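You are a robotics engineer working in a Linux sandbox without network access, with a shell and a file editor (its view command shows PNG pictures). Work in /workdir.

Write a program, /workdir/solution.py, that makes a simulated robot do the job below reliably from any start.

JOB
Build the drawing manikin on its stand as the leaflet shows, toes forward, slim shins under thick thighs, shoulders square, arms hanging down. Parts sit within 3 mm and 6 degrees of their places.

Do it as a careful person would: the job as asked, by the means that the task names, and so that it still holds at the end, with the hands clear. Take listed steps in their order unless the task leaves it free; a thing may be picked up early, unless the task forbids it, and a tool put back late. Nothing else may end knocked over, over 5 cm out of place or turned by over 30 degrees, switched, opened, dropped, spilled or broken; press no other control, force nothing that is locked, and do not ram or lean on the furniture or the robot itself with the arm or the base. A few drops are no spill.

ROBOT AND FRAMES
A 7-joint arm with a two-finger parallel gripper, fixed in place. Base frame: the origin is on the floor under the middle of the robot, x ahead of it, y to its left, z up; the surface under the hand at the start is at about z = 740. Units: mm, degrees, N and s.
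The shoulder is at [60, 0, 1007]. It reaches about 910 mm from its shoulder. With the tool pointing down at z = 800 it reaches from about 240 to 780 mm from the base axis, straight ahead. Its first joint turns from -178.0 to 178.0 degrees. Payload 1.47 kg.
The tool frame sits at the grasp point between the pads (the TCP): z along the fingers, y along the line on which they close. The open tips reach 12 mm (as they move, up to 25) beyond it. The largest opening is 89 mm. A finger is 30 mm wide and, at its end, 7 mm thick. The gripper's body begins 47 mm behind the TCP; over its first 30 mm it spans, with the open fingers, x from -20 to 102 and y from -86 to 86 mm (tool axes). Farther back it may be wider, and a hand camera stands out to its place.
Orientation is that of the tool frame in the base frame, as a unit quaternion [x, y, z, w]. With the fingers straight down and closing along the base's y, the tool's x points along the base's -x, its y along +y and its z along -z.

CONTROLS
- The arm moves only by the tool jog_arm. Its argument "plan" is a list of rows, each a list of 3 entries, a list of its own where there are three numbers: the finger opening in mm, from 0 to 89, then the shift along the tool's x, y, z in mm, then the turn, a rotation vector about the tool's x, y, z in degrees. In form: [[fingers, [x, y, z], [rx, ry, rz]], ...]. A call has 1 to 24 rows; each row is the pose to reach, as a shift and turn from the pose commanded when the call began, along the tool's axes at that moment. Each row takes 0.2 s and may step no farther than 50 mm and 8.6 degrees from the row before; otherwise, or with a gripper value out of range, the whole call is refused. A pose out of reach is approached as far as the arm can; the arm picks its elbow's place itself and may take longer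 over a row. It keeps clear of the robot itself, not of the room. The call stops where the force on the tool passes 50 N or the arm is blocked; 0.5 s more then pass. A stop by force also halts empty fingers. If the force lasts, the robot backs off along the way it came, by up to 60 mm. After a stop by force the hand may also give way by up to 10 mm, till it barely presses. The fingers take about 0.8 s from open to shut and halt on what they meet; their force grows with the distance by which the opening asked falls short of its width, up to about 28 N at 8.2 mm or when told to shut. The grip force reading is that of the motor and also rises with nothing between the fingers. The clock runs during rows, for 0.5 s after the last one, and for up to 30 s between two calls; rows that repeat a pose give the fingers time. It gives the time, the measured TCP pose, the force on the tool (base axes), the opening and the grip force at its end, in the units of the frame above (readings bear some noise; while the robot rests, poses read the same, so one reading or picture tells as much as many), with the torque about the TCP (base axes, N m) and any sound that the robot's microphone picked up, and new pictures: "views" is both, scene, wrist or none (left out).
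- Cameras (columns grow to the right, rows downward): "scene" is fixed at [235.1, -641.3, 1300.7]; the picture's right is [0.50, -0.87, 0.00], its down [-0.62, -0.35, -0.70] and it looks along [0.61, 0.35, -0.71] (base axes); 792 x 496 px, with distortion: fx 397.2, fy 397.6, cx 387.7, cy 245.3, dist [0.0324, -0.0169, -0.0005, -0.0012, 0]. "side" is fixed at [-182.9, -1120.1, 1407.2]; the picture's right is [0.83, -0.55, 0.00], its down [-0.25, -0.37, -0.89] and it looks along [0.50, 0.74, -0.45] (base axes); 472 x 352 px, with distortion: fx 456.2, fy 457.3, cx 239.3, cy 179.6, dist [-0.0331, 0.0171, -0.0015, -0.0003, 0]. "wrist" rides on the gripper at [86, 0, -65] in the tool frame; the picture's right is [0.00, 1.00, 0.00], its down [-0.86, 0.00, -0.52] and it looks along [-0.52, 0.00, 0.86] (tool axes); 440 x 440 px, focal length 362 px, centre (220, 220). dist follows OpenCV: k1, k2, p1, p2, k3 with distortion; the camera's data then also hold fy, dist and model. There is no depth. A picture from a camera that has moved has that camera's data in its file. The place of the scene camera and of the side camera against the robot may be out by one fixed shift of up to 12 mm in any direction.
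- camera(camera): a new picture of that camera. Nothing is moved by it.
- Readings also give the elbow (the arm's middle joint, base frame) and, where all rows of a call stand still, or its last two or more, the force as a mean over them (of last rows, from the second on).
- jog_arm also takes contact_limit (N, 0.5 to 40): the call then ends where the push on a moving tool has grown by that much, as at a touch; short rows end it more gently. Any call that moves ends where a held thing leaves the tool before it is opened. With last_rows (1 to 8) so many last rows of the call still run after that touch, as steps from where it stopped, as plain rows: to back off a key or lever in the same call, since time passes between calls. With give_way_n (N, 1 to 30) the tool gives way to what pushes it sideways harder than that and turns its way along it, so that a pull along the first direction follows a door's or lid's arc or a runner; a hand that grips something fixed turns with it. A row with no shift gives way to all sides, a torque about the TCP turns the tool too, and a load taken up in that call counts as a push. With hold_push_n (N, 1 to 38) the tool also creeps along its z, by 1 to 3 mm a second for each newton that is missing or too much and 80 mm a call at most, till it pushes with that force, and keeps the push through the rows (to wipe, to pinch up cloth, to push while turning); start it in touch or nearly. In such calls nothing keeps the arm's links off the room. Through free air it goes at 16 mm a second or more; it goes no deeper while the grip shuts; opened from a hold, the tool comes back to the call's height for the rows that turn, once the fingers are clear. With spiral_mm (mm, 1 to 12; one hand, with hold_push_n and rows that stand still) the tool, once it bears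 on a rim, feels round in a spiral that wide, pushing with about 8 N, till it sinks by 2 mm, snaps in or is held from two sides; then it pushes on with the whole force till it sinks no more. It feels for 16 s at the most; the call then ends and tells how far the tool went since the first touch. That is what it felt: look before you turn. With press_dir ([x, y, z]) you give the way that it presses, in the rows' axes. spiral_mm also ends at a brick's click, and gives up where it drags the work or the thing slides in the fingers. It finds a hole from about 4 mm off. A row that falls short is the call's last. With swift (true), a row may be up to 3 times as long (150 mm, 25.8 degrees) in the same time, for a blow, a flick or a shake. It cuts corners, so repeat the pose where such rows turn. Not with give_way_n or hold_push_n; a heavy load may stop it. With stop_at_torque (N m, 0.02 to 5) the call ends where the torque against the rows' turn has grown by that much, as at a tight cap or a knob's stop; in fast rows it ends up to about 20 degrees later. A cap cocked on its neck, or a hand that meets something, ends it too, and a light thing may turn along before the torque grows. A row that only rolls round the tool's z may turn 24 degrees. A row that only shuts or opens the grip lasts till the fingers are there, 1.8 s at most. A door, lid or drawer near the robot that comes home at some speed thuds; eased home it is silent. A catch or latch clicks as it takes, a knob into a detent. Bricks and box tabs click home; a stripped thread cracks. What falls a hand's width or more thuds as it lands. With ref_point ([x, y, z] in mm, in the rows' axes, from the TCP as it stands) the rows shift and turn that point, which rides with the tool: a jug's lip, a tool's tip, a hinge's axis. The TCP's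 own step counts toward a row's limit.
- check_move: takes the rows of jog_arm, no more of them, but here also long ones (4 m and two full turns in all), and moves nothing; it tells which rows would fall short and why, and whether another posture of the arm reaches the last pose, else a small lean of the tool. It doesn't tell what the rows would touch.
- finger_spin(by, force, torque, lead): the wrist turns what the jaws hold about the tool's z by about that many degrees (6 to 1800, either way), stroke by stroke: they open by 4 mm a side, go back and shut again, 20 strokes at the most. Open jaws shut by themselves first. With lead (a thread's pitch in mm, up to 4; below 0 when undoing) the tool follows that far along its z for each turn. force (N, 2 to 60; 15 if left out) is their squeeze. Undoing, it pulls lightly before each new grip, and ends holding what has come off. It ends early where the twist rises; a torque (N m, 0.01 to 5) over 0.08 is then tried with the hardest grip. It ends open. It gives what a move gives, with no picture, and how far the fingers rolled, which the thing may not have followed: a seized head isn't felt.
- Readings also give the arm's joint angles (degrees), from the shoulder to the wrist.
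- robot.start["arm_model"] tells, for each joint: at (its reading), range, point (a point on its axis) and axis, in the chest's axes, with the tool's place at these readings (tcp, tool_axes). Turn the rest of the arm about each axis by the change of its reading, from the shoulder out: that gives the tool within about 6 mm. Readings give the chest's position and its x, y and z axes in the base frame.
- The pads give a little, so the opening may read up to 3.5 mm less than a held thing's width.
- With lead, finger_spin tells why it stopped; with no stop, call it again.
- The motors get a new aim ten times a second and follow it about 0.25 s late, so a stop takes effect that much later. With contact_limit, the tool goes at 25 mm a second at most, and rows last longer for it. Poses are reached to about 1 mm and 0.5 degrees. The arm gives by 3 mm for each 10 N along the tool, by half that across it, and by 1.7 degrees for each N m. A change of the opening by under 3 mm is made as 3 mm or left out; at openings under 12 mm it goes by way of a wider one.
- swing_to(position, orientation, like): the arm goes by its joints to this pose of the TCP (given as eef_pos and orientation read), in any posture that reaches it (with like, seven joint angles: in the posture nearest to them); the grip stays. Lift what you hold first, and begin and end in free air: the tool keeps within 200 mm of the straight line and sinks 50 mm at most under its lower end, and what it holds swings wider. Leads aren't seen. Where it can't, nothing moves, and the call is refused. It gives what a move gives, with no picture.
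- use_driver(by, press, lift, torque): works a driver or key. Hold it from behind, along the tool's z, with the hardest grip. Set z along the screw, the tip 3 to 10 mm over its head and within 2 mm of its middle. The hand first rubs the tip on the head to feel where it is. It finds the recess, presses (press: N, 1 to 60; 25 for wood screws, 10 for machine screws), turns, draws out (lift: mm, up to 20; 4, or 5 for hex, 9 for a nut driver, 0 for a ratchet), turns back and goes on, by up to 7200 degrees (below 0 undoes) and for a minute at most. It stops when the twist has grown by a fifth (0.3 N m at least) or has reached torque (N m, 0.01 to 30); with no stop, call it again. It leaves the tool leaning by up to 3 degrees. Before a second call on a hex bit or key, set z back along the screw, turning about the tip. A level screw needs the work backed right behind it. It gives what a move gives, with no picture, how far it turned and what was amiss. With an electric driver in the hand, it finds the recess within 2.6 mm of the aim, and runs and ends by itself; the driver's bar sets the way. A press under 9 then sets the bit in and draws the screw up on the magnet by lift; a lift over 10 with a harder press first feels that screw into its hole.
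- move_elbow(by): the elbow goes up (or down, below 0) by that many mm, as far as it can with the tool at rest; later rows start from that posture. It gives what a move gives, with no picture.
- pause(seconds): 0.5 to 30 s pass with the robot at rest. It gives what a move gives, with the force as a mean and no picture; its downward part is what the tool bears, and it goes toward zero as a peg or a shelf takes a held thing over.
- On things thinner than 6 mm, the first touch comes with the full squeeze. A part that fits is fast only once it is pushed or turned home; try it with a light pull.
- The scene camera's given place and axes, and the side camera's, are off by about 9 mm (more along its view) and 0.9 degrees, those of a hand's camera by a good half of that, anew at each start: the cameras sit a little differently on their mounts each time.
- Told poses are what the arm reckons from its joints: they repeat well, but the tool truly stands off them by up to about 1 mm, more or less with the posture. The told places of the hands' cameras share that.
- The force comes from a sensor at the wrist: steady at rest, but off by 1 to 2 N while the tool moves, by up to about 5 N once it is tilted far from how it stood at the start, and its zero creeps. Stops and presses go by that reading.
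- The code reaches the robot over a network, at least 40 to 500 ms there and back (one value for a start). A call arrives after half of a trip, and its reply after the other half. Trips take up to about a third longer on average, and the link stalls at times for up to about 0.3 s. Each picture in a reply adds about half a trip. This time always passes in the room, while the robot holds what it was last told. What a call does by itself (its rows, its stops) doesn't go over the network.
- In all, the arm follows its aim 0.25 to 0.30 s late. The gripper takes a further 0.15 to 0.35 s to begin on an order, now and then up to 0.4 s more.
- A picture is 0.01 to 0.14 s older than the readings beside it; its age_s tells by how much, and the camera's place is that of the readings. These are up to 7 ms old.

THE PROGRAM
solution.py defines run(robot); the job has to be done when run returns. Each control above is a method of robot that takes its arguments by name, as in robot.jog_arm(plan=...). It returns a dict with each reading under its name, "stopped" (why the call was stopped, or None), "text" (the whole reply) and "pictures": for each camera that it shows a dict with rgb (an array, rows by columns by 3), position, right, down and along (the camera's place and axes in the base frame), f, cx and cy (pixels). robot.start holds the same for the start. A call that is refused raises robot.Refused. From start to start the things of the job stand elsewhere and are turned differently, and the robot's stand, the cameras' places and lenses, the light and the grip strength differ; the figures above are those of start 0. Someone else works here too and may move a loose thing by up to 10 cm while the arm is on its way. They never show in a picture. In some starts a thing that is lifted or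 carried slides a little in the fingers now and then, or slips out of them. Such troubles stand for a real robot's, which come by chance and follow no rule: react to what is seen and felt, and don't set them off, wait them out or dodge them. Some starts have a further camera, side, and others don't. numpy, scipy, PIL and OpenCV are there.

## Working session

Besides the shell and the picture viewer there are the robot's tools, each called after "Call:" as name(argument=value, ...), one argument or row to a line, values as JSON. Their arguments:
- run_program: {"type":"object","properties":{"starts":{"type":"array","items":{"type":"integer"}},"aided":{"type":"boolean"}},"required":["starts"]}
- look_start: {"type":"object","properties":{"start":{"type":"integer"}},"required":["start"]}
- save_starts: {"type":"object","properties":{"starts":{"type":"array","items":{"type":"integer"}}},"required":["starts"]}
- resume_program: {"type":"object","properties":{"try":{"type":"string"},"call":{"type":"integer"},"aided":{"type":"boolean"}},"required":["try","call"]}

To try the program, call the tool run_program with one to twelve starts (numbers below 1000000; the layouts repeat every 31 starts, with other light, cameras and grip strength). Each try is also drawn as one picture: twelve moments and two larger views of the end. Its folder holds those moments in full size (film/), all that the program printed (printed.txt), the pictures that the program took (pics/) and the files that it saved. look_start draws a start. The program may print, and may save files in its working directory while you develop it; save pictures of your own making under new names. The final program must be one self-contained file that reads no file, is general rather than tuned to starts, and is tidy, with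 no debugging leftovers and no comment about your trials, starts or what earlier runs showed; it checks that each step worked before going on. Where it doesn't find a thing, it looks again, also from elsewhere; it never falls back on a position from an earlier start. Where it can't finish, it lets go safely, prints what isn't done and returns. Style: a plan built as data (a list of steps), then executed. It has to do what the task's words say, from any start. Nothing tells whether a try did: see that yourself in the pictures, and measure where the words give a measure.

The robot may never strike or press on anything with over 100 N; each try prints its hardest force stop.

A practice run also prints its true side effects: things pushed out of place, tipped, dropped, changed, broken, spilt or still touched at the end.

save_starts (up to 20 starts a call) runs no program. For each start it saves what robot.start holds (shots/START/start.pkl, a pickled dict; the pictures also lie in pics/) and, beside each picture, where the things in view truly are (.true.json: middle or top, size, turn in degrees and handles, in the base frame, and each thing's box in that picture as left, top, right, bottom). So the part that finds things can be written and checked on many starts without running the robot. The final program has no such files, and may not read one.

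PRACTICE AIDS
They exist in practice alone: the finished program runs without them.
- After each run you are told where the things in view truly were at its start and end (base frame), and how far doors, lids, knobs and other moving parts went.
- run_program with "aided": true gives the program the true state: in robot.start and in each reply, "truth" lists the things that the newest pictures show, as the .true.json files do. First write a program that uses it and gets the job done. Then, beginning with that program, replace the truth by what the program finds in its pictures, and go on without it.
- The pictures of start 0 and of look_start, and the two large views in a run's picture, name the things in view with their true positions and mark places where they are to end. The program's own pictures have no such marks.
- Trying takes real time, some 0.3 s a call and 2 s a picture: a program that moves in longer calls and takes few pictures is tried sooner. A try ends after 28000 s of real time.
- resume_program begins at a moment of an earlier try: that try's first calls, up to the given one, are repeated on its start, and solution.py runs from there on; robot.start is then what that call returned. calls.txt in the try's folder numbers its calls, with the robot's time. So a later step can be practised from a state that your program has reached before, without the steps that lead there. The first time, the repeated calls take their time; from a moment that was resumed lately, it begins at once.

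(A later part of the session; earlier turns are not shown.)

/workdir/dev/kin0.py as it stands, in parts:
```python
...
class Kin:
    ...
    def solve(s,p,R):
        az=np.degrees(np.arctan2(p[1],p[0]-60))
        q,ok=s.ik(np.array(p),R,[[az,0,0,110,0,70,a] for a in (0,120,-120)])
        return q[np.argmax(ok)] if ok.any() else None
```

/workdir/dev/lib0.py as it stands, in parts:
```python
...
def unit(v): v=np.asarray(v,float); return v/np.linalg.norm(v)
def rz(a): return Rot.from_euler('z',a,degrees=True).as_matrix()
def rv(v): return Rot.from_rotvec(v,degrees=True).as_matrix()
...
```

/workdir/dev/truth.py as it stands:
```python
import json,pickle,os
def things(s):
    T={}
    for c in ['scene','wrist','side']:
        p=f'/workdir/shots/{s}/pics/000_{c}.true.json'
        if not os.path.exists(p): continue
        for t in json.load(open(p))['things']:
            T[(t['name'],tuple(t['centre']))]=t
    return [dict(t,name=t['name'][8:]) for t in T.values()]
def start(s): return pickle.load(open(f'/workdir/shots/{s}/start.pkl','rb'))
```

View /tmp/a.png

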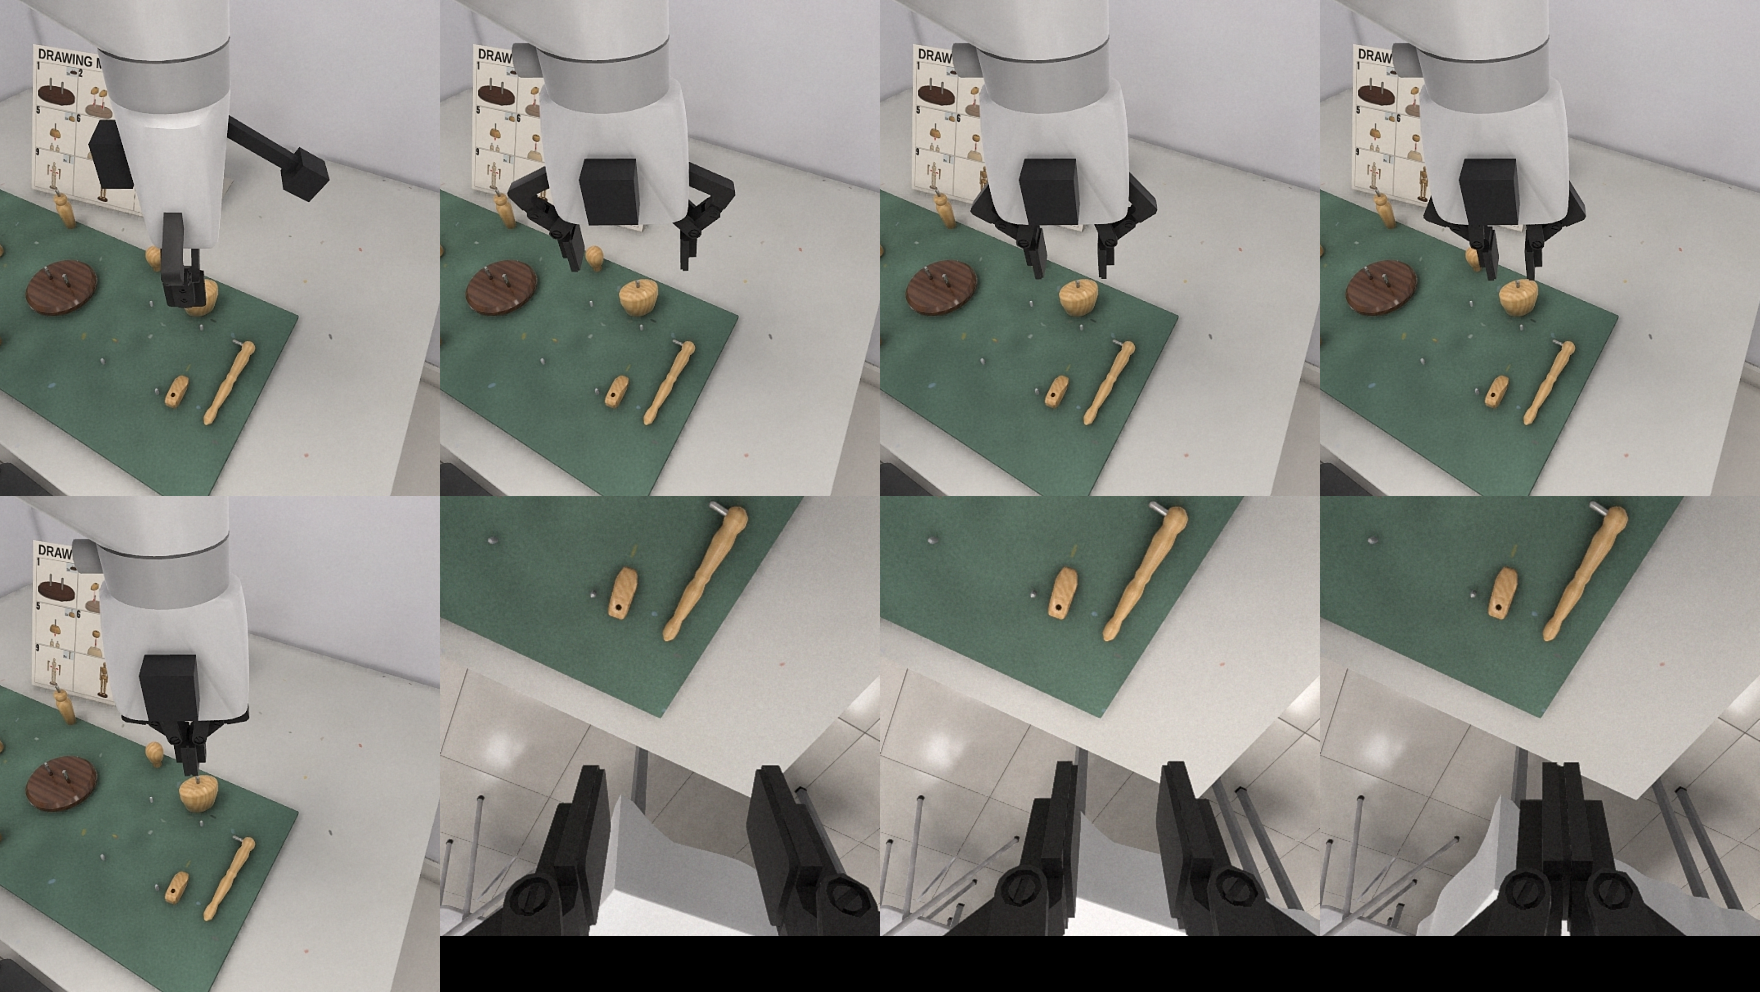

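View /tmp/b.png

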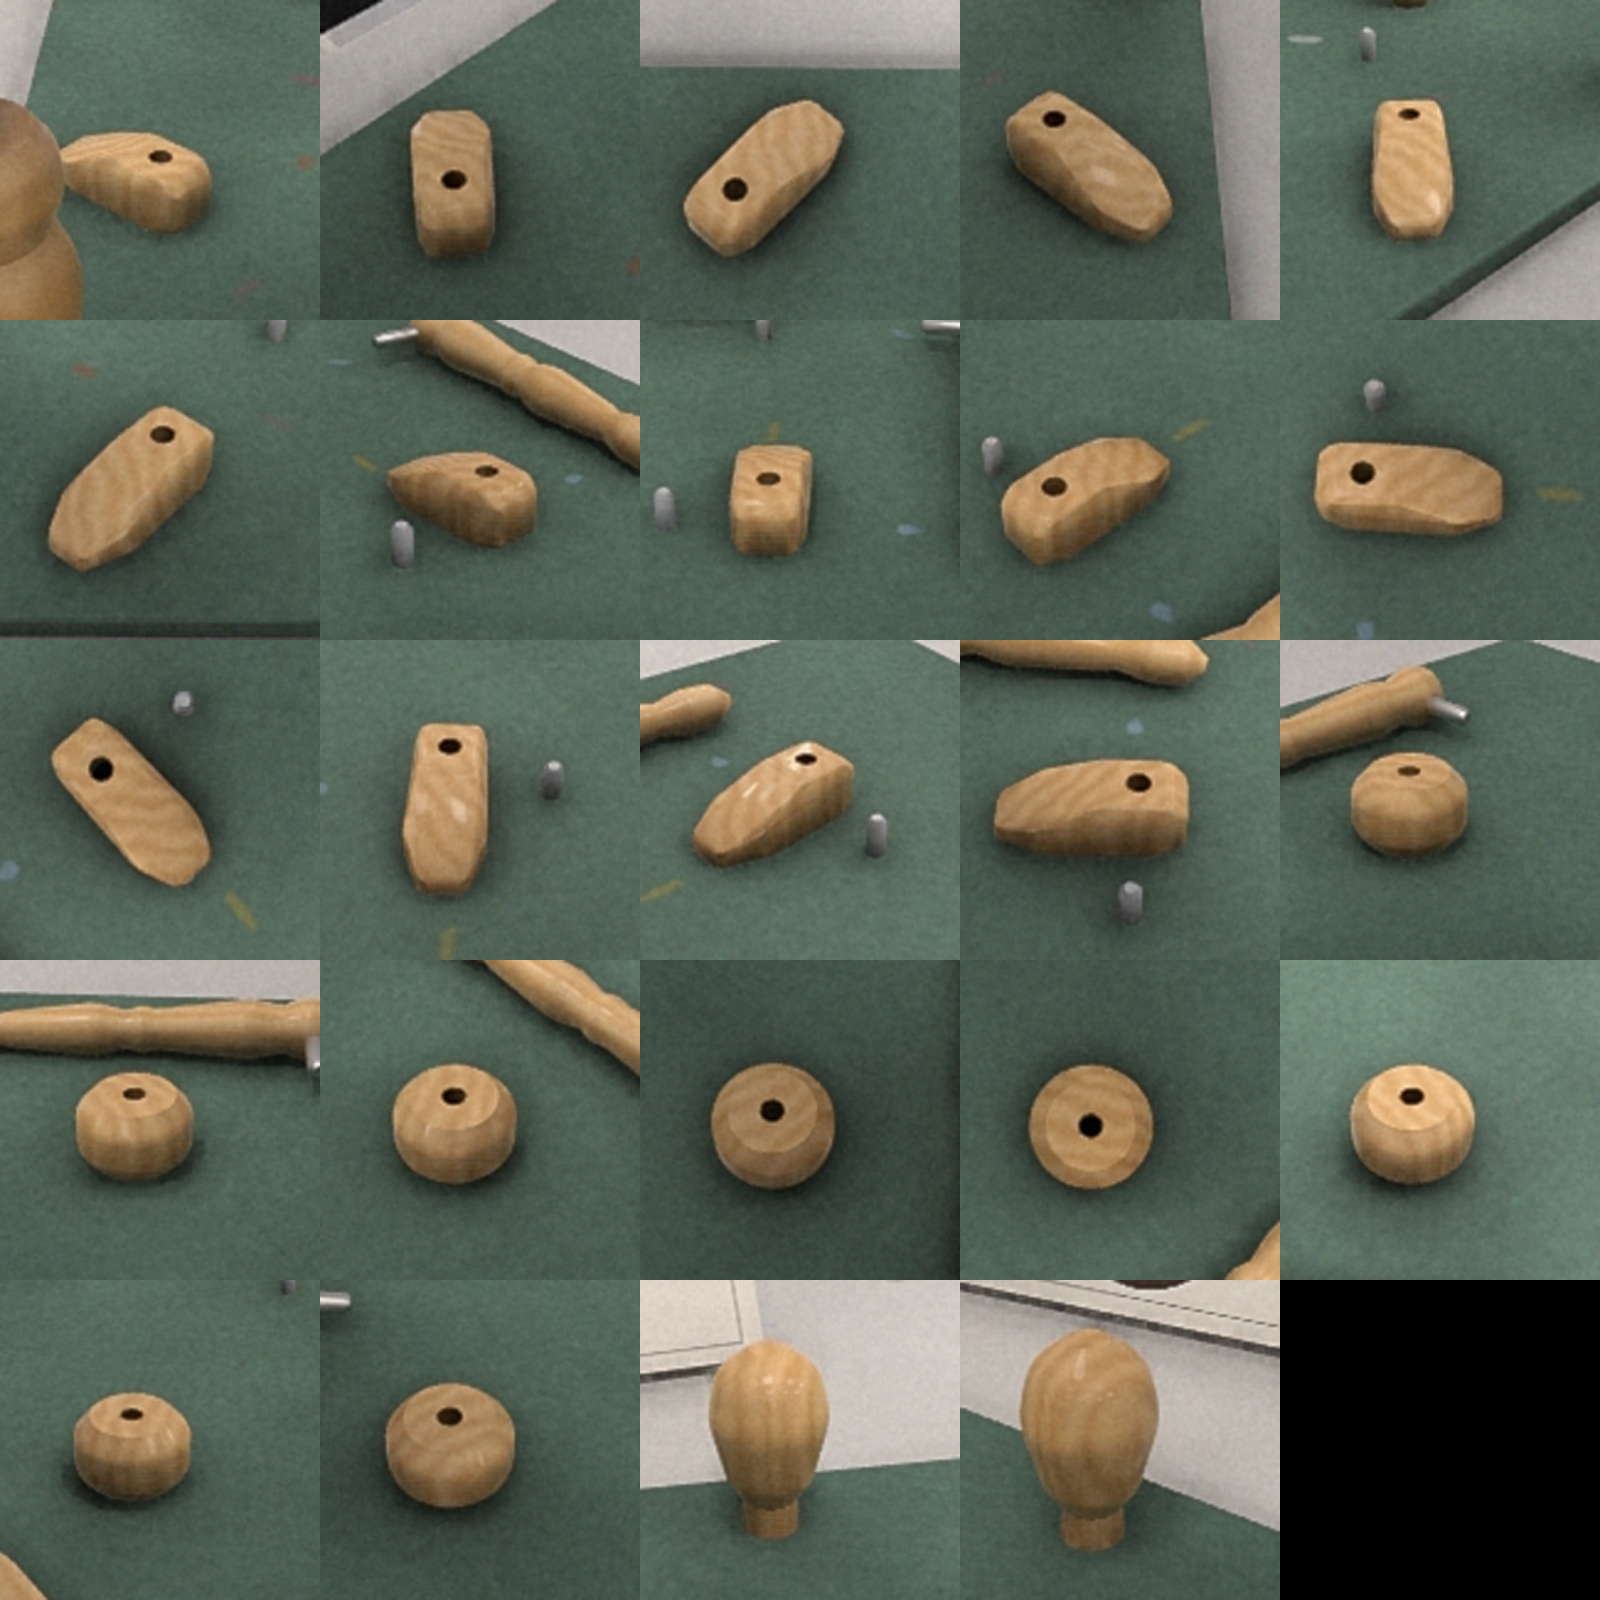

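View /tmp/c.png

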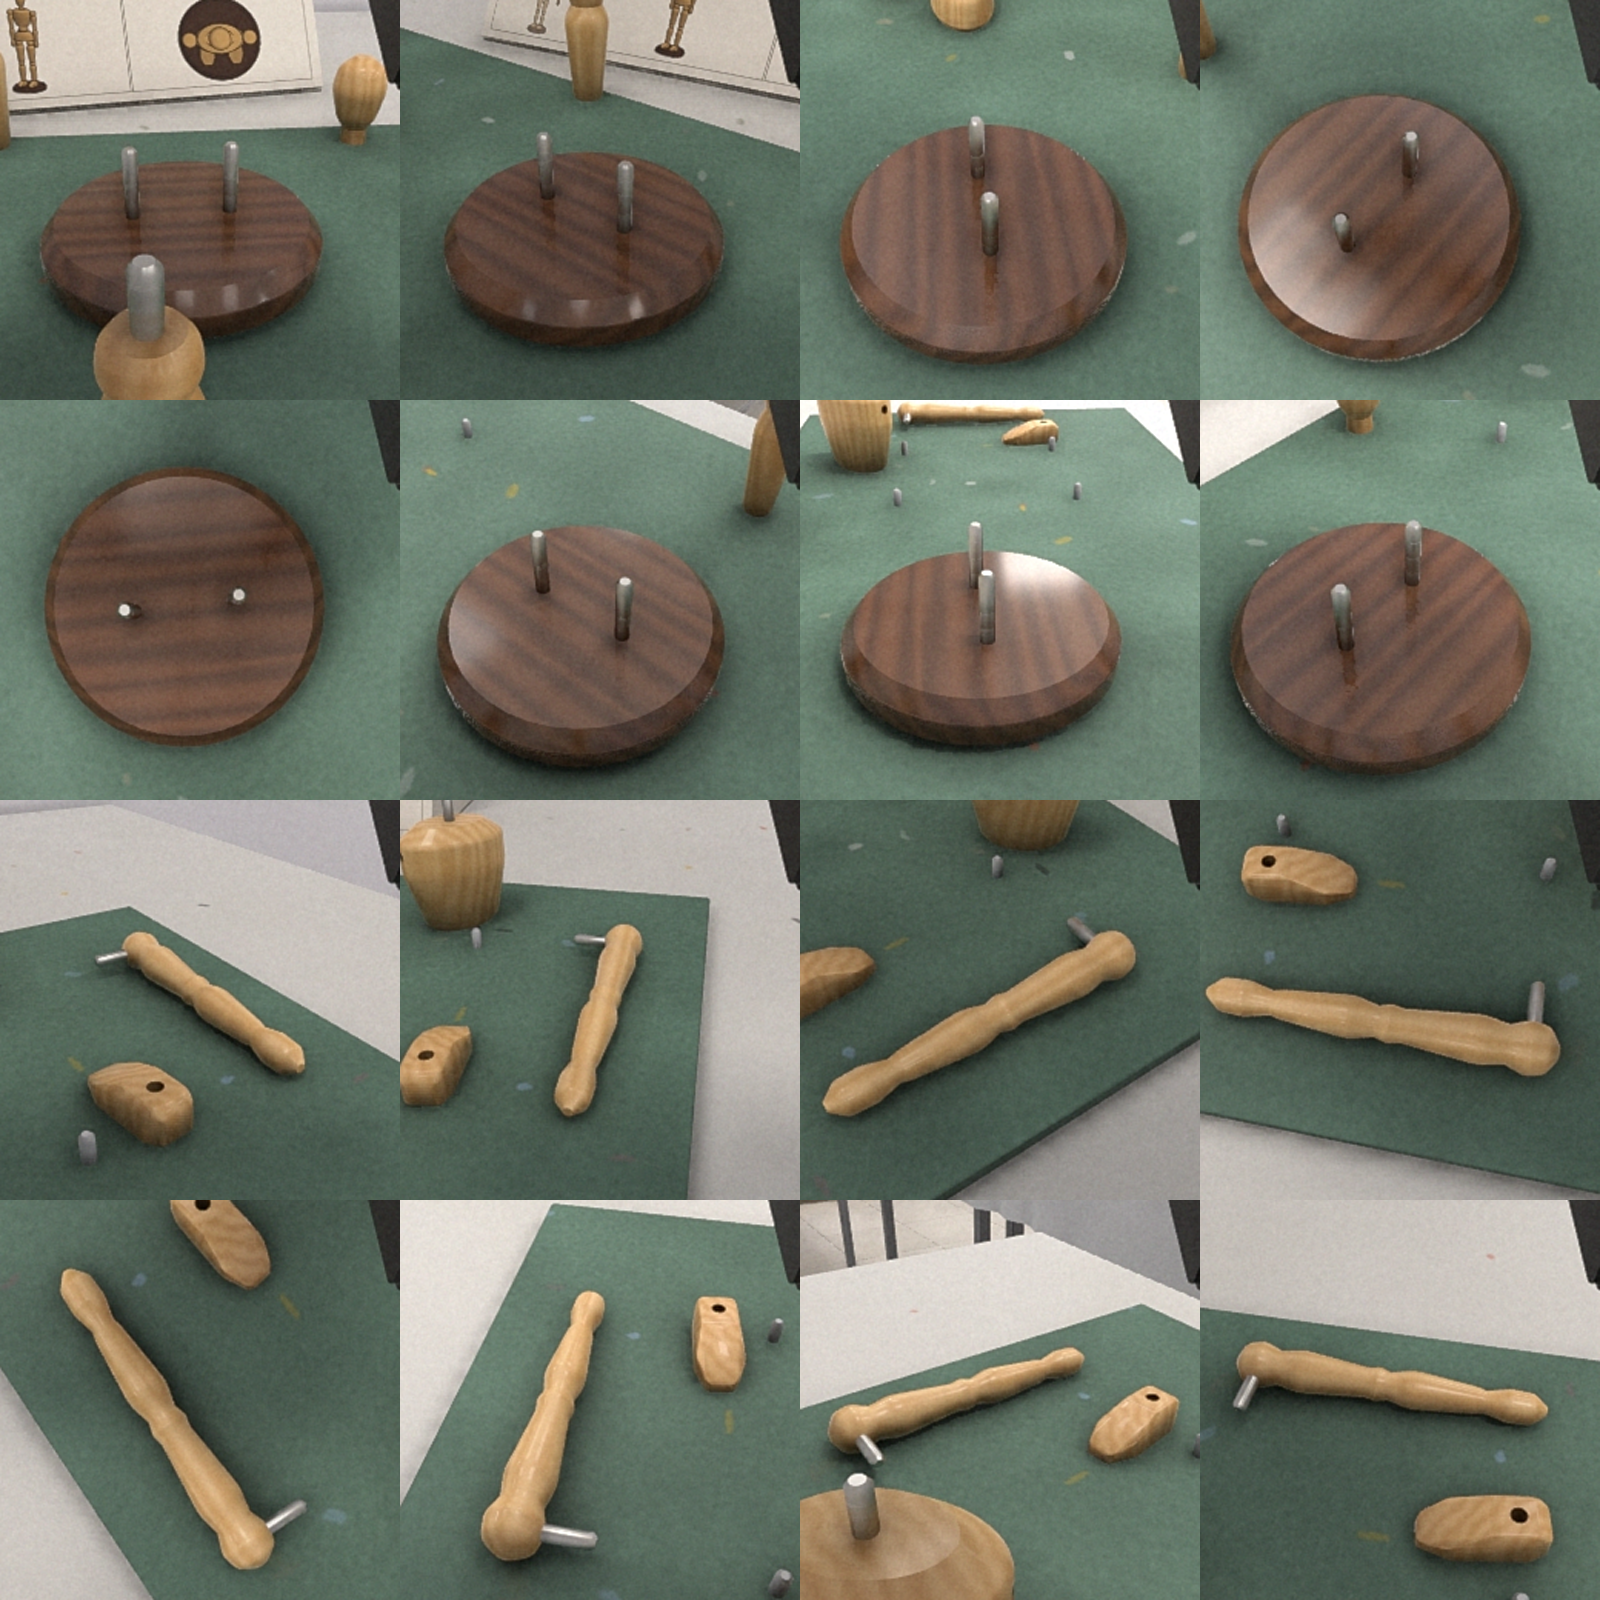

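```bash
cd /workdir; python3 - <<'E'
import pickle,cv2,numpy as np,sys,os
sys.path.insert(0,'dev')
from truth import *
L=pickle.load(open('runs/006_start0/log.pkl','rb'))
def chroma(rgb,s=1.0):
    f=np.log(cv2.GaussianBlur(rgb.astype(np.float32),(0,0),s)+4)
    return f[...,0]-f[...,1],f[...,2]-f[...,1],f[...,1]
def hist(u,v):
    H,_,_=np.histogram2d(v.ravel(),u.ravel(),bins=150,range=[[-1,.5],[-.9,.6]])
    H=np.log1p(H); im=cv2.applyColorMap((H/H.max()*255).astype(np.uint8),cv2.COLORMAP_JET)
    im=cv2.resize(im,None,fx=2,fy=2,interpolation=0); im[200]=255; im[:,180]=255
    return im
for l in L[8::6]:
    u,v,g=chroma(l['pic']['rgb']); m=(u<-.15)
    print(l['tag'],np.round([np.median(u[m]),np.median(v[m]),np.exp(np.median(g[m]))],3),end=' | ')
print()
ims=[]
for s in range(0,24):
    d=start(s); u,v,g=chroma(d['pictures']['wrist']['rgb']); m=g>3.9; ims.append(hist(u[m],v[m]))
cv2.imwrite('/tmp/a.png',np.vstack([np.hstack(ims[i:i+6]) for i in range(0,24,6)]))
def sheet(ims,n,f):
    while len(ims)%n: ims.append(np.zeros_like(ims[0]))
    cv2.imwrite(f,np.vstack([np.hstack(ims[i:i+n]) for i in range(0,len(ims),n)]))
def crop(l,h,s): return cv2.resize(l['pic']['rgb'][::-1,::-1,::-1][220-h:220+h,220-h:220+h],(s,s),interpolation=cv2.INTER_CUBIC)
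sheet([crop(l,100,400) for t in ('shin','thigh','hips','chest') for l in [l for l in L if l['tag']==t][:2]+[l for l in L if l['tag']==t][-2:]],4,'/tmp/b.png')
E
```

```text
stand [ -0.205  -0.133 106.079] | stand [-1.90000e-01 -1.27000e-01  1.35212e+02] | foot [ -0.199  -0.13  109.77 ] | foot [ -0.197  -0.13  108.99 ] | shin [ -0.197  -0.129 102.787] | thigh [-0.196 -0.133 96.812] | hips [-0.204 -0.134 91.827] | hips [-0.192 -0.13  90.401] | waist ball [ -0.197  -0.126 102.196] | chest [-0.2   -0.131 99.33 ] | head [ -0.204  -0.134 104.012] | head [-0.197 -0.131 97.92 ] | arm [ -0.188  -0.125 111.895] | 
```

View /tmp/a.png

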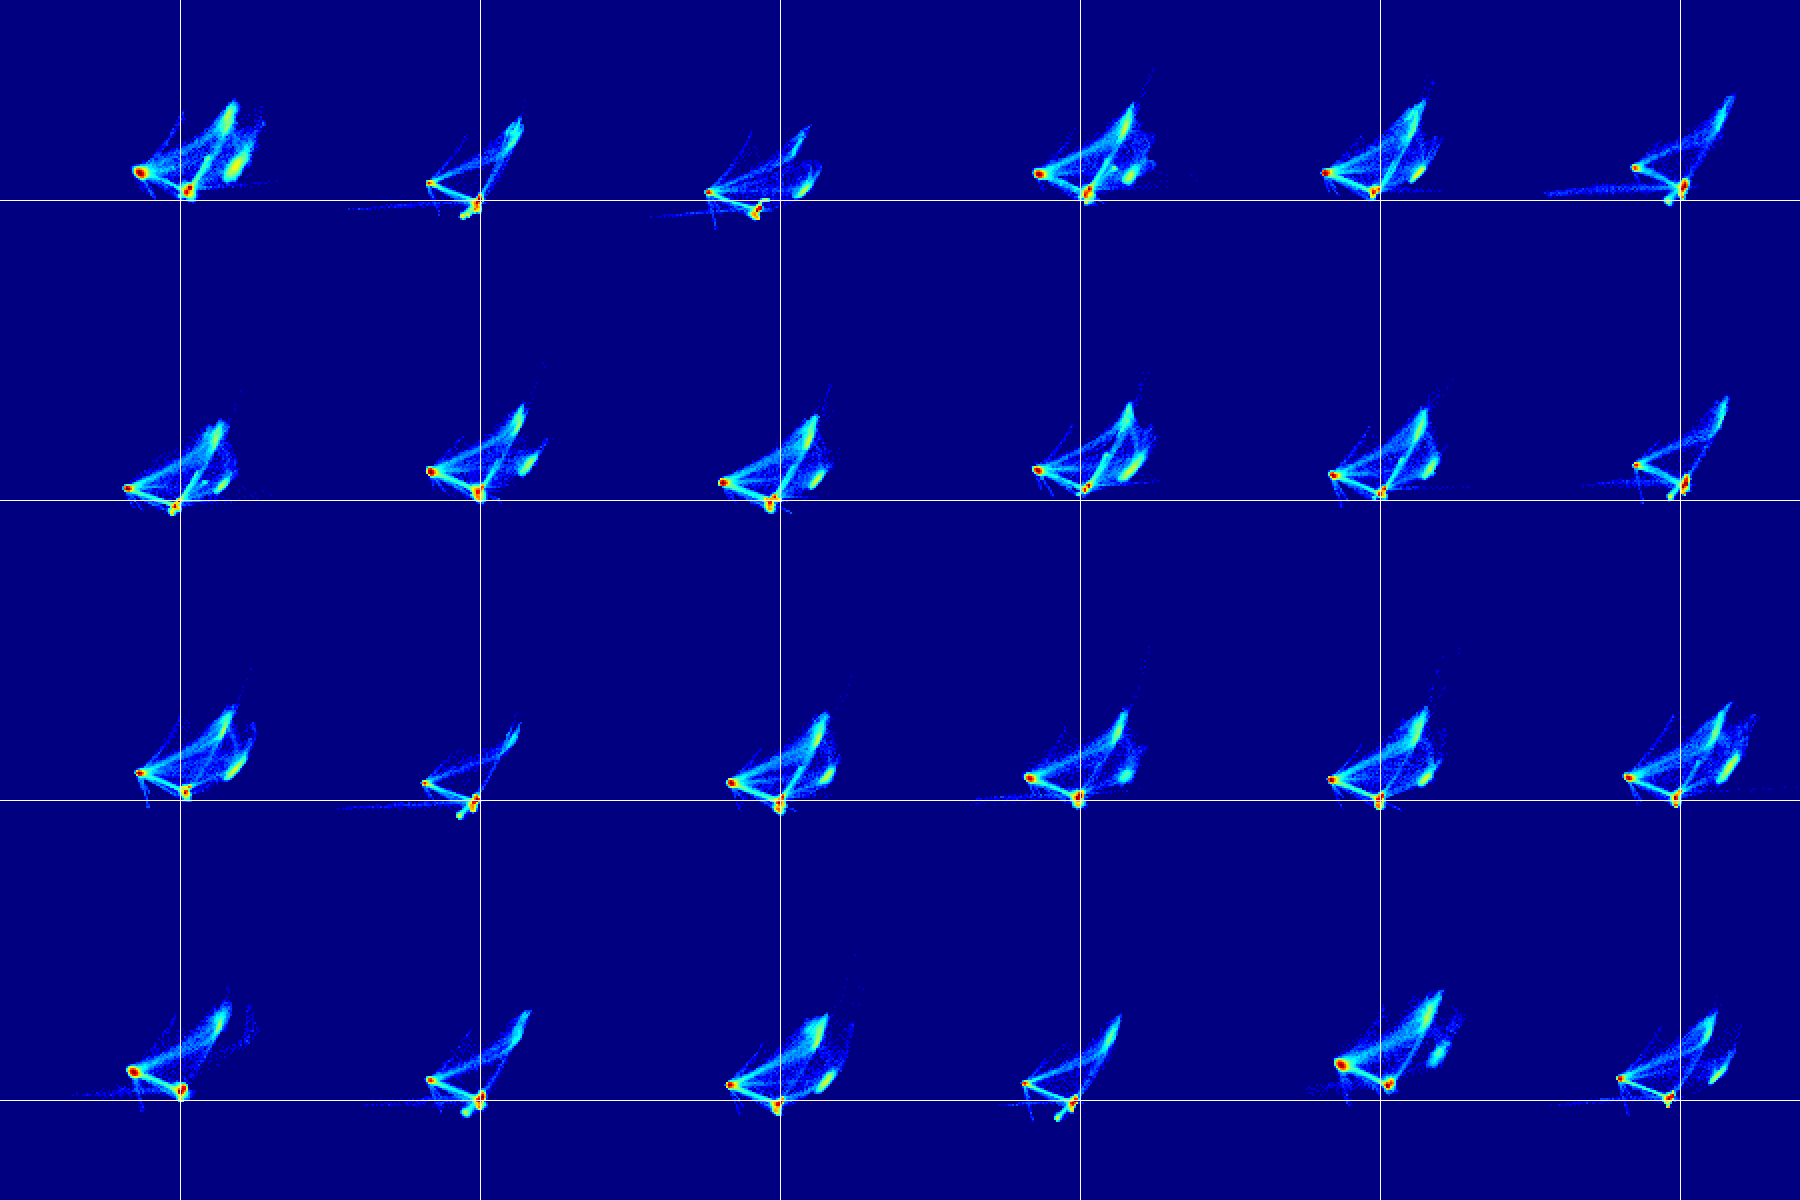

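View /tmp/b.png

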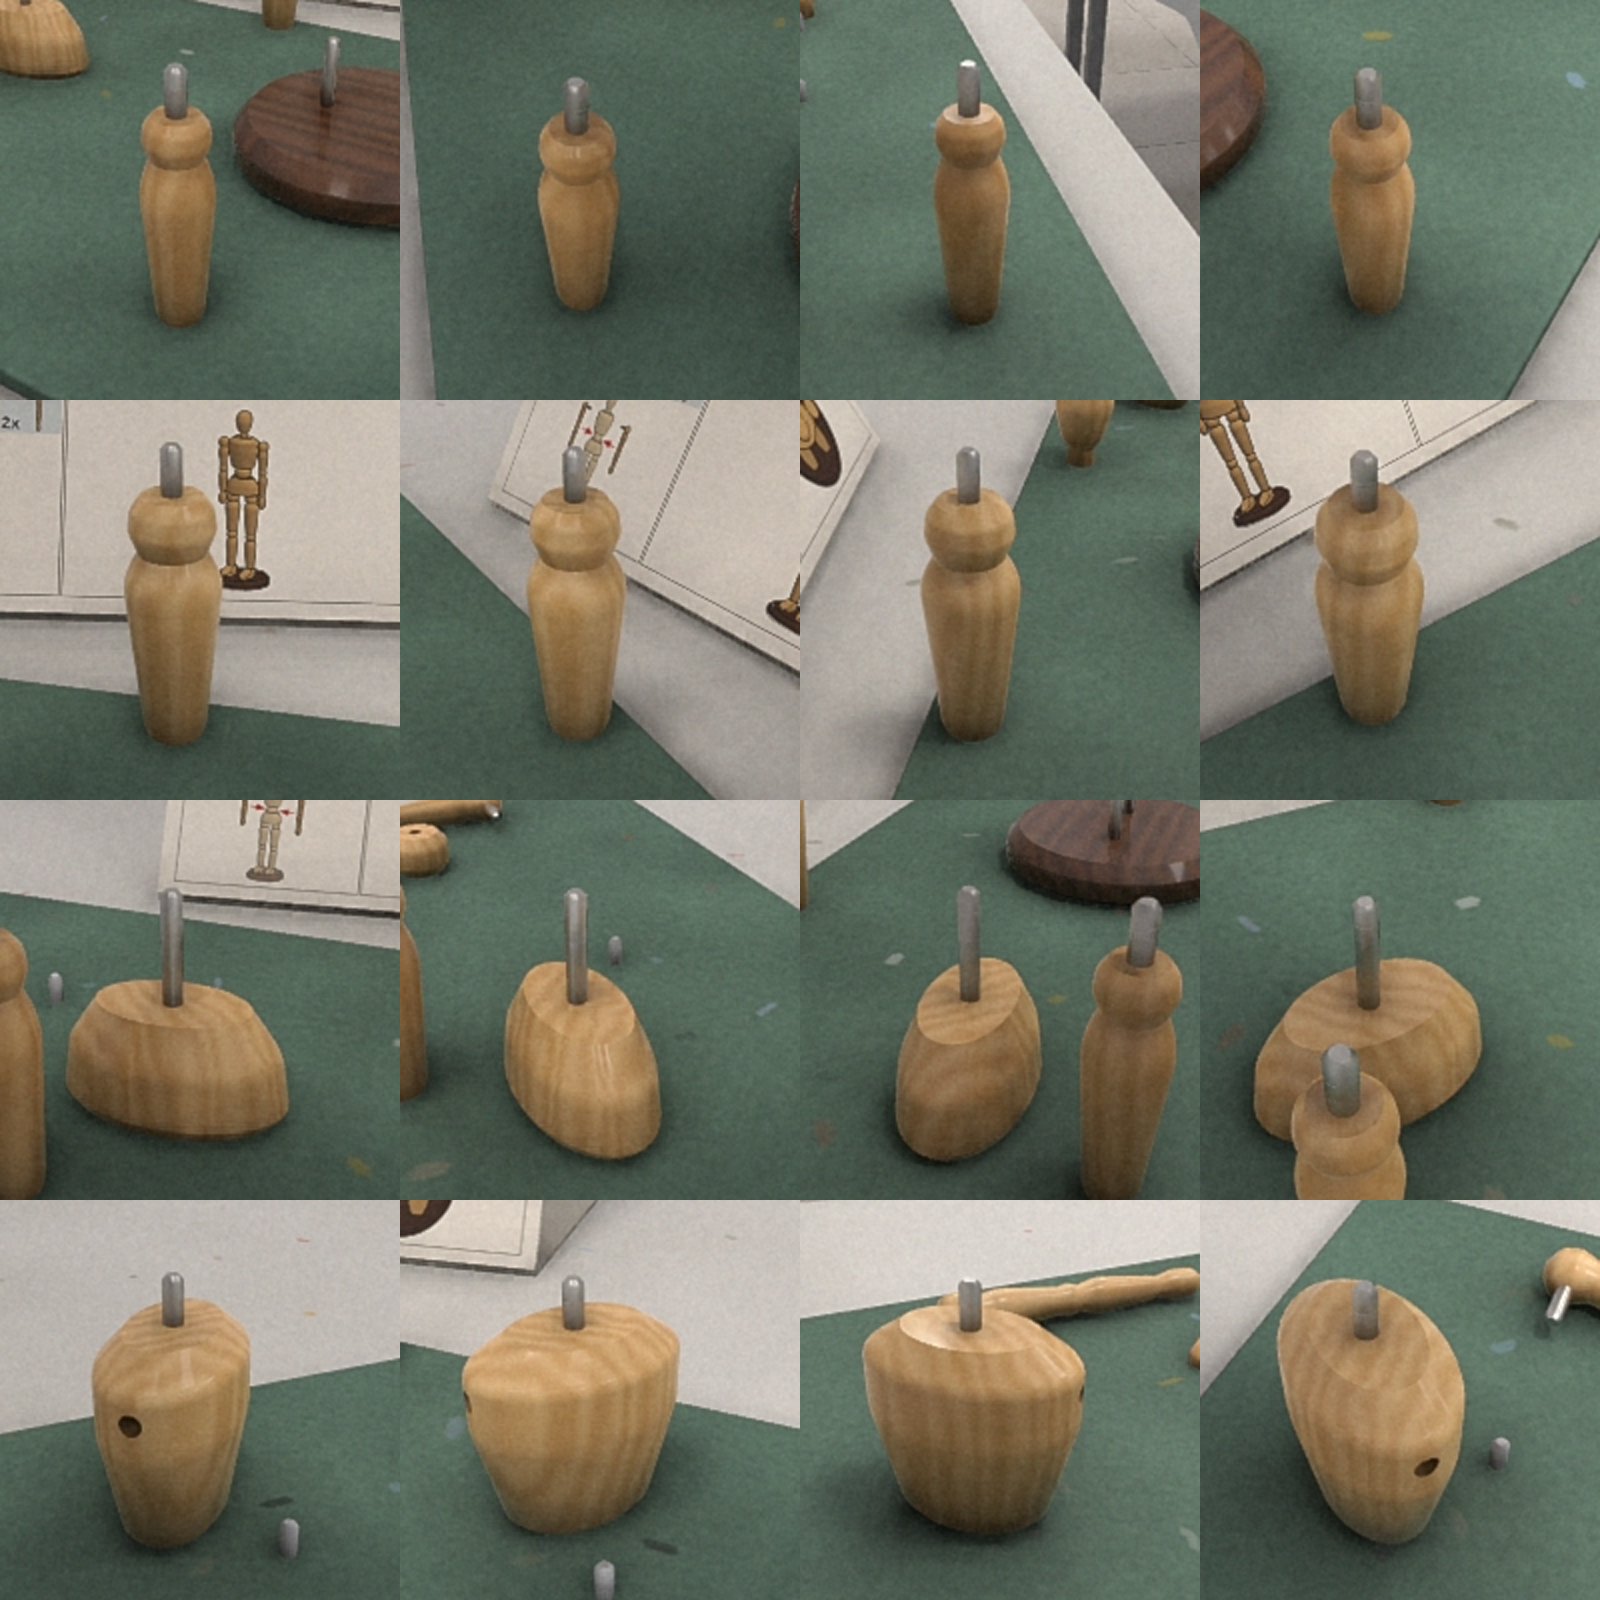

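```bash
cd /workdir; cat > dev/shape0.py <<'E'
import pickle,cv2,numpy as np,sys
from scipy.spatial.transform import Rotation as Rot
from scipy.optimize import least_squares
from scipy.ndimage import gaussian_filter1d
sys.path.insert(0,'/workdir/dev')
from lib0 import rz,rv,unit
N=32; TH=np.arange(N)*2*np.pi/N
def lathe(prof,k=1.0,off=(0,0,0)):
    prof=np.reshape(prof,(-1,2))
    return np.stack([np.outer(prof[:,1],np.cos(TH)),np.outer(prof[:,1]*k,np.sin(TH)),np.repeat(prof[:,:1],N,1)],2).reshape(-1,3)+off
def frusta(n,base=0): return [np.arange(base+i*N,base+(i+2)*N) for i in range(n-1)]
def pin(z0,z1,r=3.0): return [z0,r,z1-2,r,z1,r-1.2]
def proj(X,C): 
    Y=(X-C[0])@C[1]; return Y[:,:2]/Y[:,2:]*C[2]+220
def contour(uv,pieces,gap=2.0,skip=()):
    H=[]
    for ix in pieces:
        h=ix[cv2.convexHull(uv[ix].astype(np.float32),returnPoints=False)[:,0]]; H.append(h)
    A=[];B=[];T=[];Nn=[];K=[]
    planes=[]
    for k,h in enumerate(H):
        a,b=h,np.roll(h,-1); d=uv[b]-uv[a]; l=np.hypot(*d.T)+1e-9; n=np.c_[d[:,1],-d[:,0]]/l[:,None]
        planes.append((n,(n*uv[a]).sum(1)))
        if k in skip: continue
        cum=np.r_[0,np.cumsum(l)]; s=np.arange(0.3,cum[-1],gap); i=np.searchsorted(cum,s)-1
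        A.append(a[i]);B.append(b[i]);T.append((s-cum[i])/l[i]);Nn.append(n[i]);K.append(np.full(len(i),k))
    A,B,T,Nn,K=map(np.concatenate,(A,B,T,Nn,K))
    P=uv[A]*(1-T[:,None])+uv[B]*T[:,None]; keep=np.ones(len(P),bool)
    for k,(n,c) in enumerate(planes):
        for o in ((0.02,2.5) if k not in skip else (-2,0.02,2.5)):
            keep&=~((((P+o*Nn)@n.T-c).max(1)<(0 if k not in skip else 1.5))&(K!=k))
    return A[keep],B[keep],T[keep],Nn[keep],P[keep]
def edges(img,P,Nn,L,kind='wood'):
    t=np.arange(-L-3,L+3.01,0.5)
    S=cv2.remap(img,(P[:,:1]+Nn[:,:1]*t).astype(np.float32),(P[:,1:]+Nn[:,1:]*t).astype(np.float32),cv2.INTER_CUBIC,borderValue=(np.nan,)*3)
    lg=np.log(np.maximum(np.nan_to_num(S,nan=50),1)+4); u=lg[...,0]-lg[...,1]-0.035; v=lg[...,2]-lg[...,1]+0.05
    w=np.clip(((u*0.4-v*0.9)-0.12)/0.2,0,1)*np.clip((u+0.05)/0.15,0,1) if kind=='wood' else np.clip((u+0.15)/0.25,0,1)
    g=-gaussian_filter1d(w,1.5,axis=1,order=1)[:,6:-6]*np.exp(-0.5*(t[6:-6]/L)**2); i=g.argmax(1)+6; r=np.arange(len(P))
    W=S[r[:,None],i[:,None]+np.arange(-6,7)]
    cin=W[:,1:3].mean(1); cout=W[:,-3:-1].mean(1)
    ok=(w[r,i-5]>0.7)&(w[r,i+5]<0.3)&np.isfinite(W).all((1,2))
    # alpha from the colour component that the background does not have
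    o=cout/np.linalg.norm(cout,axis=1,keepdims=True); d=cin-(cin*o).sum(1,keepdims=True)*o*0.9
    d=cin-cout; d=d-(d*o).sum(1,keepdims=True)*o*PERP
    al=((W-cout[:,None])*d[:,None]).sum(2)/((cin-cout)*d).sum(1)[:,None]
    pos=t[i]-2.25+al[:,2:-2].sum(1)*0.5
    return pos,ok&np.isfinite(pos)
PERP=0.5
def footv(p):
    p=np.reshape(p,(-1,3)); return np.vstack([p,p*[-1,1,1]])
INIT={
'shin':[0,7,4,7.8,48,11,55,9,58,7,63,10,68,10,72,7],
'thigh':[0,9,4,10.2,52,14,59,12,62,9,69,12,75,12,80,8],
'hips':[0,31,4,34,18,33,34,24],
'waist ball':[0,10.5,6,15,14,15,20,10.5],
'chest':[0,20,5,22,30,28,46,30.5,54,30,64,19],
'head':[0,7.5,8,7.5,11,10,22,14,34,16,44,13.5,50,8,53,2],
'stand':[0,57,12,57,18,52],
'arm':[0,1.5,5,5.5,12,7.5,22,6,28,5.5,55,8.2,64,6.5,68,7.8,72,7,100,9.3,112,9,118,8,123,9.6,127,10,132,8.5,136,4.5,137,1],
'foot':[7,24,0, 10,20,0, 10.5,-10,0, 6,-24,0, 7,24,12, 10,20,12, 10.3,4,12, 10.5,-10,6, 6,-24,4, 6,21,16, 8,18,16, 8,4,16, 7,-14,10]}
KY={'hips':20/34,'chest':20/30.5}
TOP={'shin':84,'thigh':92,'hips':68,'chest':76}
def build(n,p):
    if n=='foot':
        V=footv(p); return V,[np.arange(len(V))],()
    k=p[-1] if n in KY else 1; pr=p[:-1] if n in KY else p
    V=lathe(pr,k); pc=frusta(len(pr)//2); sk=[]
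    ex=[]
    if n in TOP: ex=[lathe(pin(pr[-2],TOP[n]))]
    if n=='stand': ex=[lathe(pin(18,50),off=(x,0,0)) for x in(-20,20)]
    if n=='arm': ex=[lathe(pin(8,27))@rv([0,-90,0]).T+[0,0,127]]
    for e in ex: sk.append(len(pc)); pc.append(np.arange(len(V),len(V)+len(e))); V=np.vstack([V,e])
    return V,pc,sk
def cam(pic,m):
    R=np.array([pic['right'],pic['down'],pic['along']]).T
    return np.array(pic['position'])+R@m[:3],R@rv(m[3:6]),pic['f']*(1+m[6]/1000)
E
cat > dev/fit0.py <<'E'
from shape0 import *
L=[l for l in pickle.load(open('/workdir/runs/006_start0/log.pkl','rb')) if 't' in l]
for l in L: l['img']=l['pic']['rgb'].astype(np.float32)
objs={}
for l in L: objs.setdefault(tuple(l['t']['centre']),l['t']); l['o']=list(objs).index(tuple(l['t']['centre']))
O=list(objs.values())
names=list(INIT); sh0={n:np.array(INIT[n]+([KY[n]] if n in KY else []),float) for n in names}
off={};k=7+6*len(O)+3*len(L)
for n in names: off[n]=slice(k,k+len(sh0[n])); k+=len(sh0[n])
x0=np.zeros(k); sig=np.ones(k); sig[:7]=[5,5,5,1,1,1,3]
for i,o in enumerate(O): sig[7+6*i:13+6*i]=[.4,.4,.2,.01,.01,.5] if o['name'][8:]!='arm' else [.5,.5,.5,.6,.6,.6]
vb=7+6*len(O); sig[vb:vb+3*len(L)]=0.4
for n in names:
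    x0[off[n]]=sh0[n]; s=np.full(len(sh0[n]),2.0)
    if n in KY: s[-1]=.02
    if n=='foot': s[[2,5,8,11]]=.01
    else: s[0]=.01
    sig[off[n]]=s
def pose(o,d):
    n=o['name'][8:]; c=np.array(o['centre']); R=rz(o['yaw'])
    if n=='arm':
        R=np.array([rz(o['yaw'])@[1,0,0],[0,0,0],rz(o['yaw'])@[0,1,0]]).T@np.diag([1,1,1]); R[:,2]=unit(R[:,2]+[0,0,.035]); R[:,1]=np.cross(R[:,2],R[:,0])
        c=c-R@[-8.5,0,68.5]
    else: c=np.r_[c[:2],749]
    return c+d[:3],rv(d[3:])@R
def uvof(x,j):
    l=L[j]; o=O[l['o']]; n=o['name'][8:]; V,pc,sk=build(n,x[off[n]]); c,R=pose(o,x[7+6*l['o']:13+6*l['o']])
    return proj(V@R.T+c+x[vb+3*j:vb+3*j+3],cam(l['pic'],x[:7])),pc,sk
x=x0.copy()
for it,Lw in enumerate([14,10,7,5,4,3,3,2,2,2,2,2,2,2]):
    w0=np.ones(k); 
    if it<3: w0[vb:]=100
    H=np.diag((w0/sig)**2); g=H@(x-x0); allr=[]
    for j,l in enumerate(L):
        n=O[l['o']]['name'][8:]; uv,pc,sk=uvof(x,j); A,B,T,Nn,P=contour(uv,pc,skip=sk)
        pos,ok=edges(l['img'],P,Nn,Lw,'stand' if n=='stand' else 'wood'); A,B,T,Nn,P,pos=[a[ok] for a in (A,B,T,Nn,P,pos)]
        l['m']=(P,Nn,pos)
        ix=np.r_[0:7,7+6*l['o']:13+6*l['o'],vb+3*j:vb+3*j+3,off[n]]; J=[]
        for i in ix:
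            y=x.copy(); y[i]+=1e-3; u2=uvof(y,j)[0]; J.append((((u2[A]*(1-T[:,None])+u2[B]*T[:,None])-P)*Nn).sum(1)/1e-3)
        J=np.array(J).T; w=1/(1+(pos/(Lw*.25))**2)/0.5**2
        H[np.ix_(ix,ix)]+=J.T@(J*w[:,None]); g[ix]-=J.T@(w*pos); allr.append(pos)
    x-=np.linalg.solve(H,g); r=np.concatenate(allr); print(it,len(r),np.round(np.median(np.abs(r)),3),np.round(x[:7],2))
np.set_printoptions(linewidth=200,suppress=True,precision=2)
for n in names: print(n,np.round(x[off[n]],2).tolist())
print(x[7:vb].reshape(-1,6)); print(x[vb:vb+3*len(L)].reshape(-1,3).std(0))
pickle.dump(dict(mount=x[:7],shape={n:x[off[n]] for n in names},views=[(l['pic'],O[l['o']]['name'][8:],pose(O[l['o']],x[7+6*l['o']:13+6*l['o']]),x[vb+3*j:vb+3*j+3]) for j,l in enumerate(L)]),open('/workdir/dev/fit0.pkl','wb'))
ims=[]
for j,l in enumerate(L):
    if j%4: continue
    S=4; im=cv2.resize(l['pic']['rgb'][...,::-1],None,fx=S,fy=S,interpolation=cv2.INTER_CUBIC); P,Nn,pos=l['m']
    for p in P: cv2.circle(im,tuple(np.int32((p+.5)*S)),1,(255,0,255),-1)
    h=int(np.abs(P-220).max()+8)*S; h=min(h,220*S); ims.append(cv2.resize(im[220*S-h:220*S+h,220*S-h:220*S+h][::-1,::-1],(360,360),interpolation=cv2.INTER_AREA))
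while len(ims)%5: ims.append(ims[0]*0)
cv2.imwrite('/tmp/a.png',np.vstack([np.hstack(ims[i:i+5]) for i in range(0,len(ims),5)]))
E
cd dev; time python3 fit0.py
```

```text
0 12546 8.881 [ -2.53  -0.05  -8.01  -0.44  -0.94  -0.99 -11.46]
1 13167 1.189 [ -5.16  -0.55   0.34  -0.66  -0.47  -0.21 -37.12]
2 13377 0.51 [ -5.4   -0.36   1.76  -0.62  -0.41  -0.08 -42.36]
3 13395 0.471 [-5.56 -1.39 -3.06 -0.74 -0.35  0.11 -9.56]
4 13413 0.212 [-5.6  -1.68 -3.29 -0.79 -0.34  0.14 -5.61]
5 13394 0.194 [-5.6  -1.69 -3.42 -0.8  -0.34  0.15 -5.03]
6 13408 0.188 [-5.62 -1.68 -3.45 -0.8  -0.34  0.14 -5.25]
7 13422 0.186 [-5.6  -1.73 -3.82 -0.81 -0.35  0.16 -4.29]
8 13449 0.182 [-5.63 -1.67 -3.81 -0.79 -0.34  0.15 -4.16]
9 13441 0.182 [-5.65 -1.67 -3.83 -0.79 -0.33  0.15 -4.15]
10 13444 0.181 [-5.63 -1.68 -3.79 -0.79 -0.34  0.15 -4.12]
11 13441 0.181 [-5.65 -1.71 -3.76 -0.8  -0.33  0.15 -3.99]
12 13428 0.181 [-5.64 -1.73 -3.8  -0.81 -0.34  0.16 -3.91]
13 13440 0.18 [-5.62 -1.71 -3.78 -0.8  -0.34  0.16 -4.1 ]
shin [-0.0, 6.49, 4.71, 7.88, 45.9, 10.73, 53.13, 9.02, 56.54, 7.59, 61.96, 9.47, 66.24, 8.96, 69.23, 6.68]
thigh [0.0, 8.62, 3.17, 9.81, 50.32, 14.01, 55.41, 12.61, 60.87, 9.63, 67.94, 12.22, 73.26, 11.38, 77.03, 8.57]
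hips [0.0, 31.14, 3.61, 34.73, 19.08, 32.14, 33.09, 23.01, 0.58]
waist ball [0.0, 10.86, 4.21, 15.16, 13.56, 15.28, 18.86, 11.15]
chest [0.0, 20.83, 9.37, 25.08, 33.11, 30.9, 37.45, 31.38, 52.05, 30.99, 60.61, 19.37, 0.65]
head [-0.0, 7.84, 9.53, 7.2, 15.3, 11.54, 27.09, 14.69, 34.55, 15.86, 44.85, 13.36, 48.74, 9.45, 52.6, 4.19]
stand [0.0, 56.69, 9.48, 57.39, 16.71, 51.95]
arm [-0.0, 2.01, 6.01, 6.54, 15.18, 7.17, 21.24, 5.85, 24.4, 5.11, 55.7, 8.29, 61.53, 7.44, 64.82, 6.54, 79.33, 6.73, 104.99, 9.26, 109.03, 8.98, 116.48, 7.46, 123.67, 10.11, 126.67, 10.04, 131.15, 8.73, 134.9, 3.58, 135.78, 0.72]
foot [6.38, 23.16, 0.0, 9.34, 16.81, -0.0, 10.04, -10.2, -0.0, 5.26, -22.52, 0.0, 6.42, 23.88, 11.48, 8.75, 20.3, 12.48, 9.79, 4.86, 10.54, 10.12, -11.0, 8.44, 5.61, -22.5, 3.65, 6.35, 21.87, 13.83, 8.35, 18.06, 14.38, 8.2, 3.37, 14.52, 9.41, -14.74, 6.61]
[[-1.42 -0.28  1.01 -0.01  0.01  0.08]
 [-1.86 -0.36 -0.11 -0.   -0.   -0.15]
 [-1.   -0.8  -0.08 -0.   -0.   -0.6 ]
 [-1.17 -0.55 -0.18 -0.    0.    0.12]
 [-0.9  -0.32 -0.09 -0.   -0.   -0.46]
 [-1.14 -0.04  0.05 -0.   -0.    0.13]
 [-1.65 -0.11  0.09  0.   -0.    0.12]
 [-0.98 -0.47  0.33 -0.   -0.   -0.15]
 [-0.88 -0.53 -0.15 -0.   -0.   -0.04]
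 [-0.66 -1.15  0.44 -0.06  0.53  0.15]]
[0.3  0.34 0.45]
real	0m13.156s
user	0m14.436s
sys	0m0.796s
```

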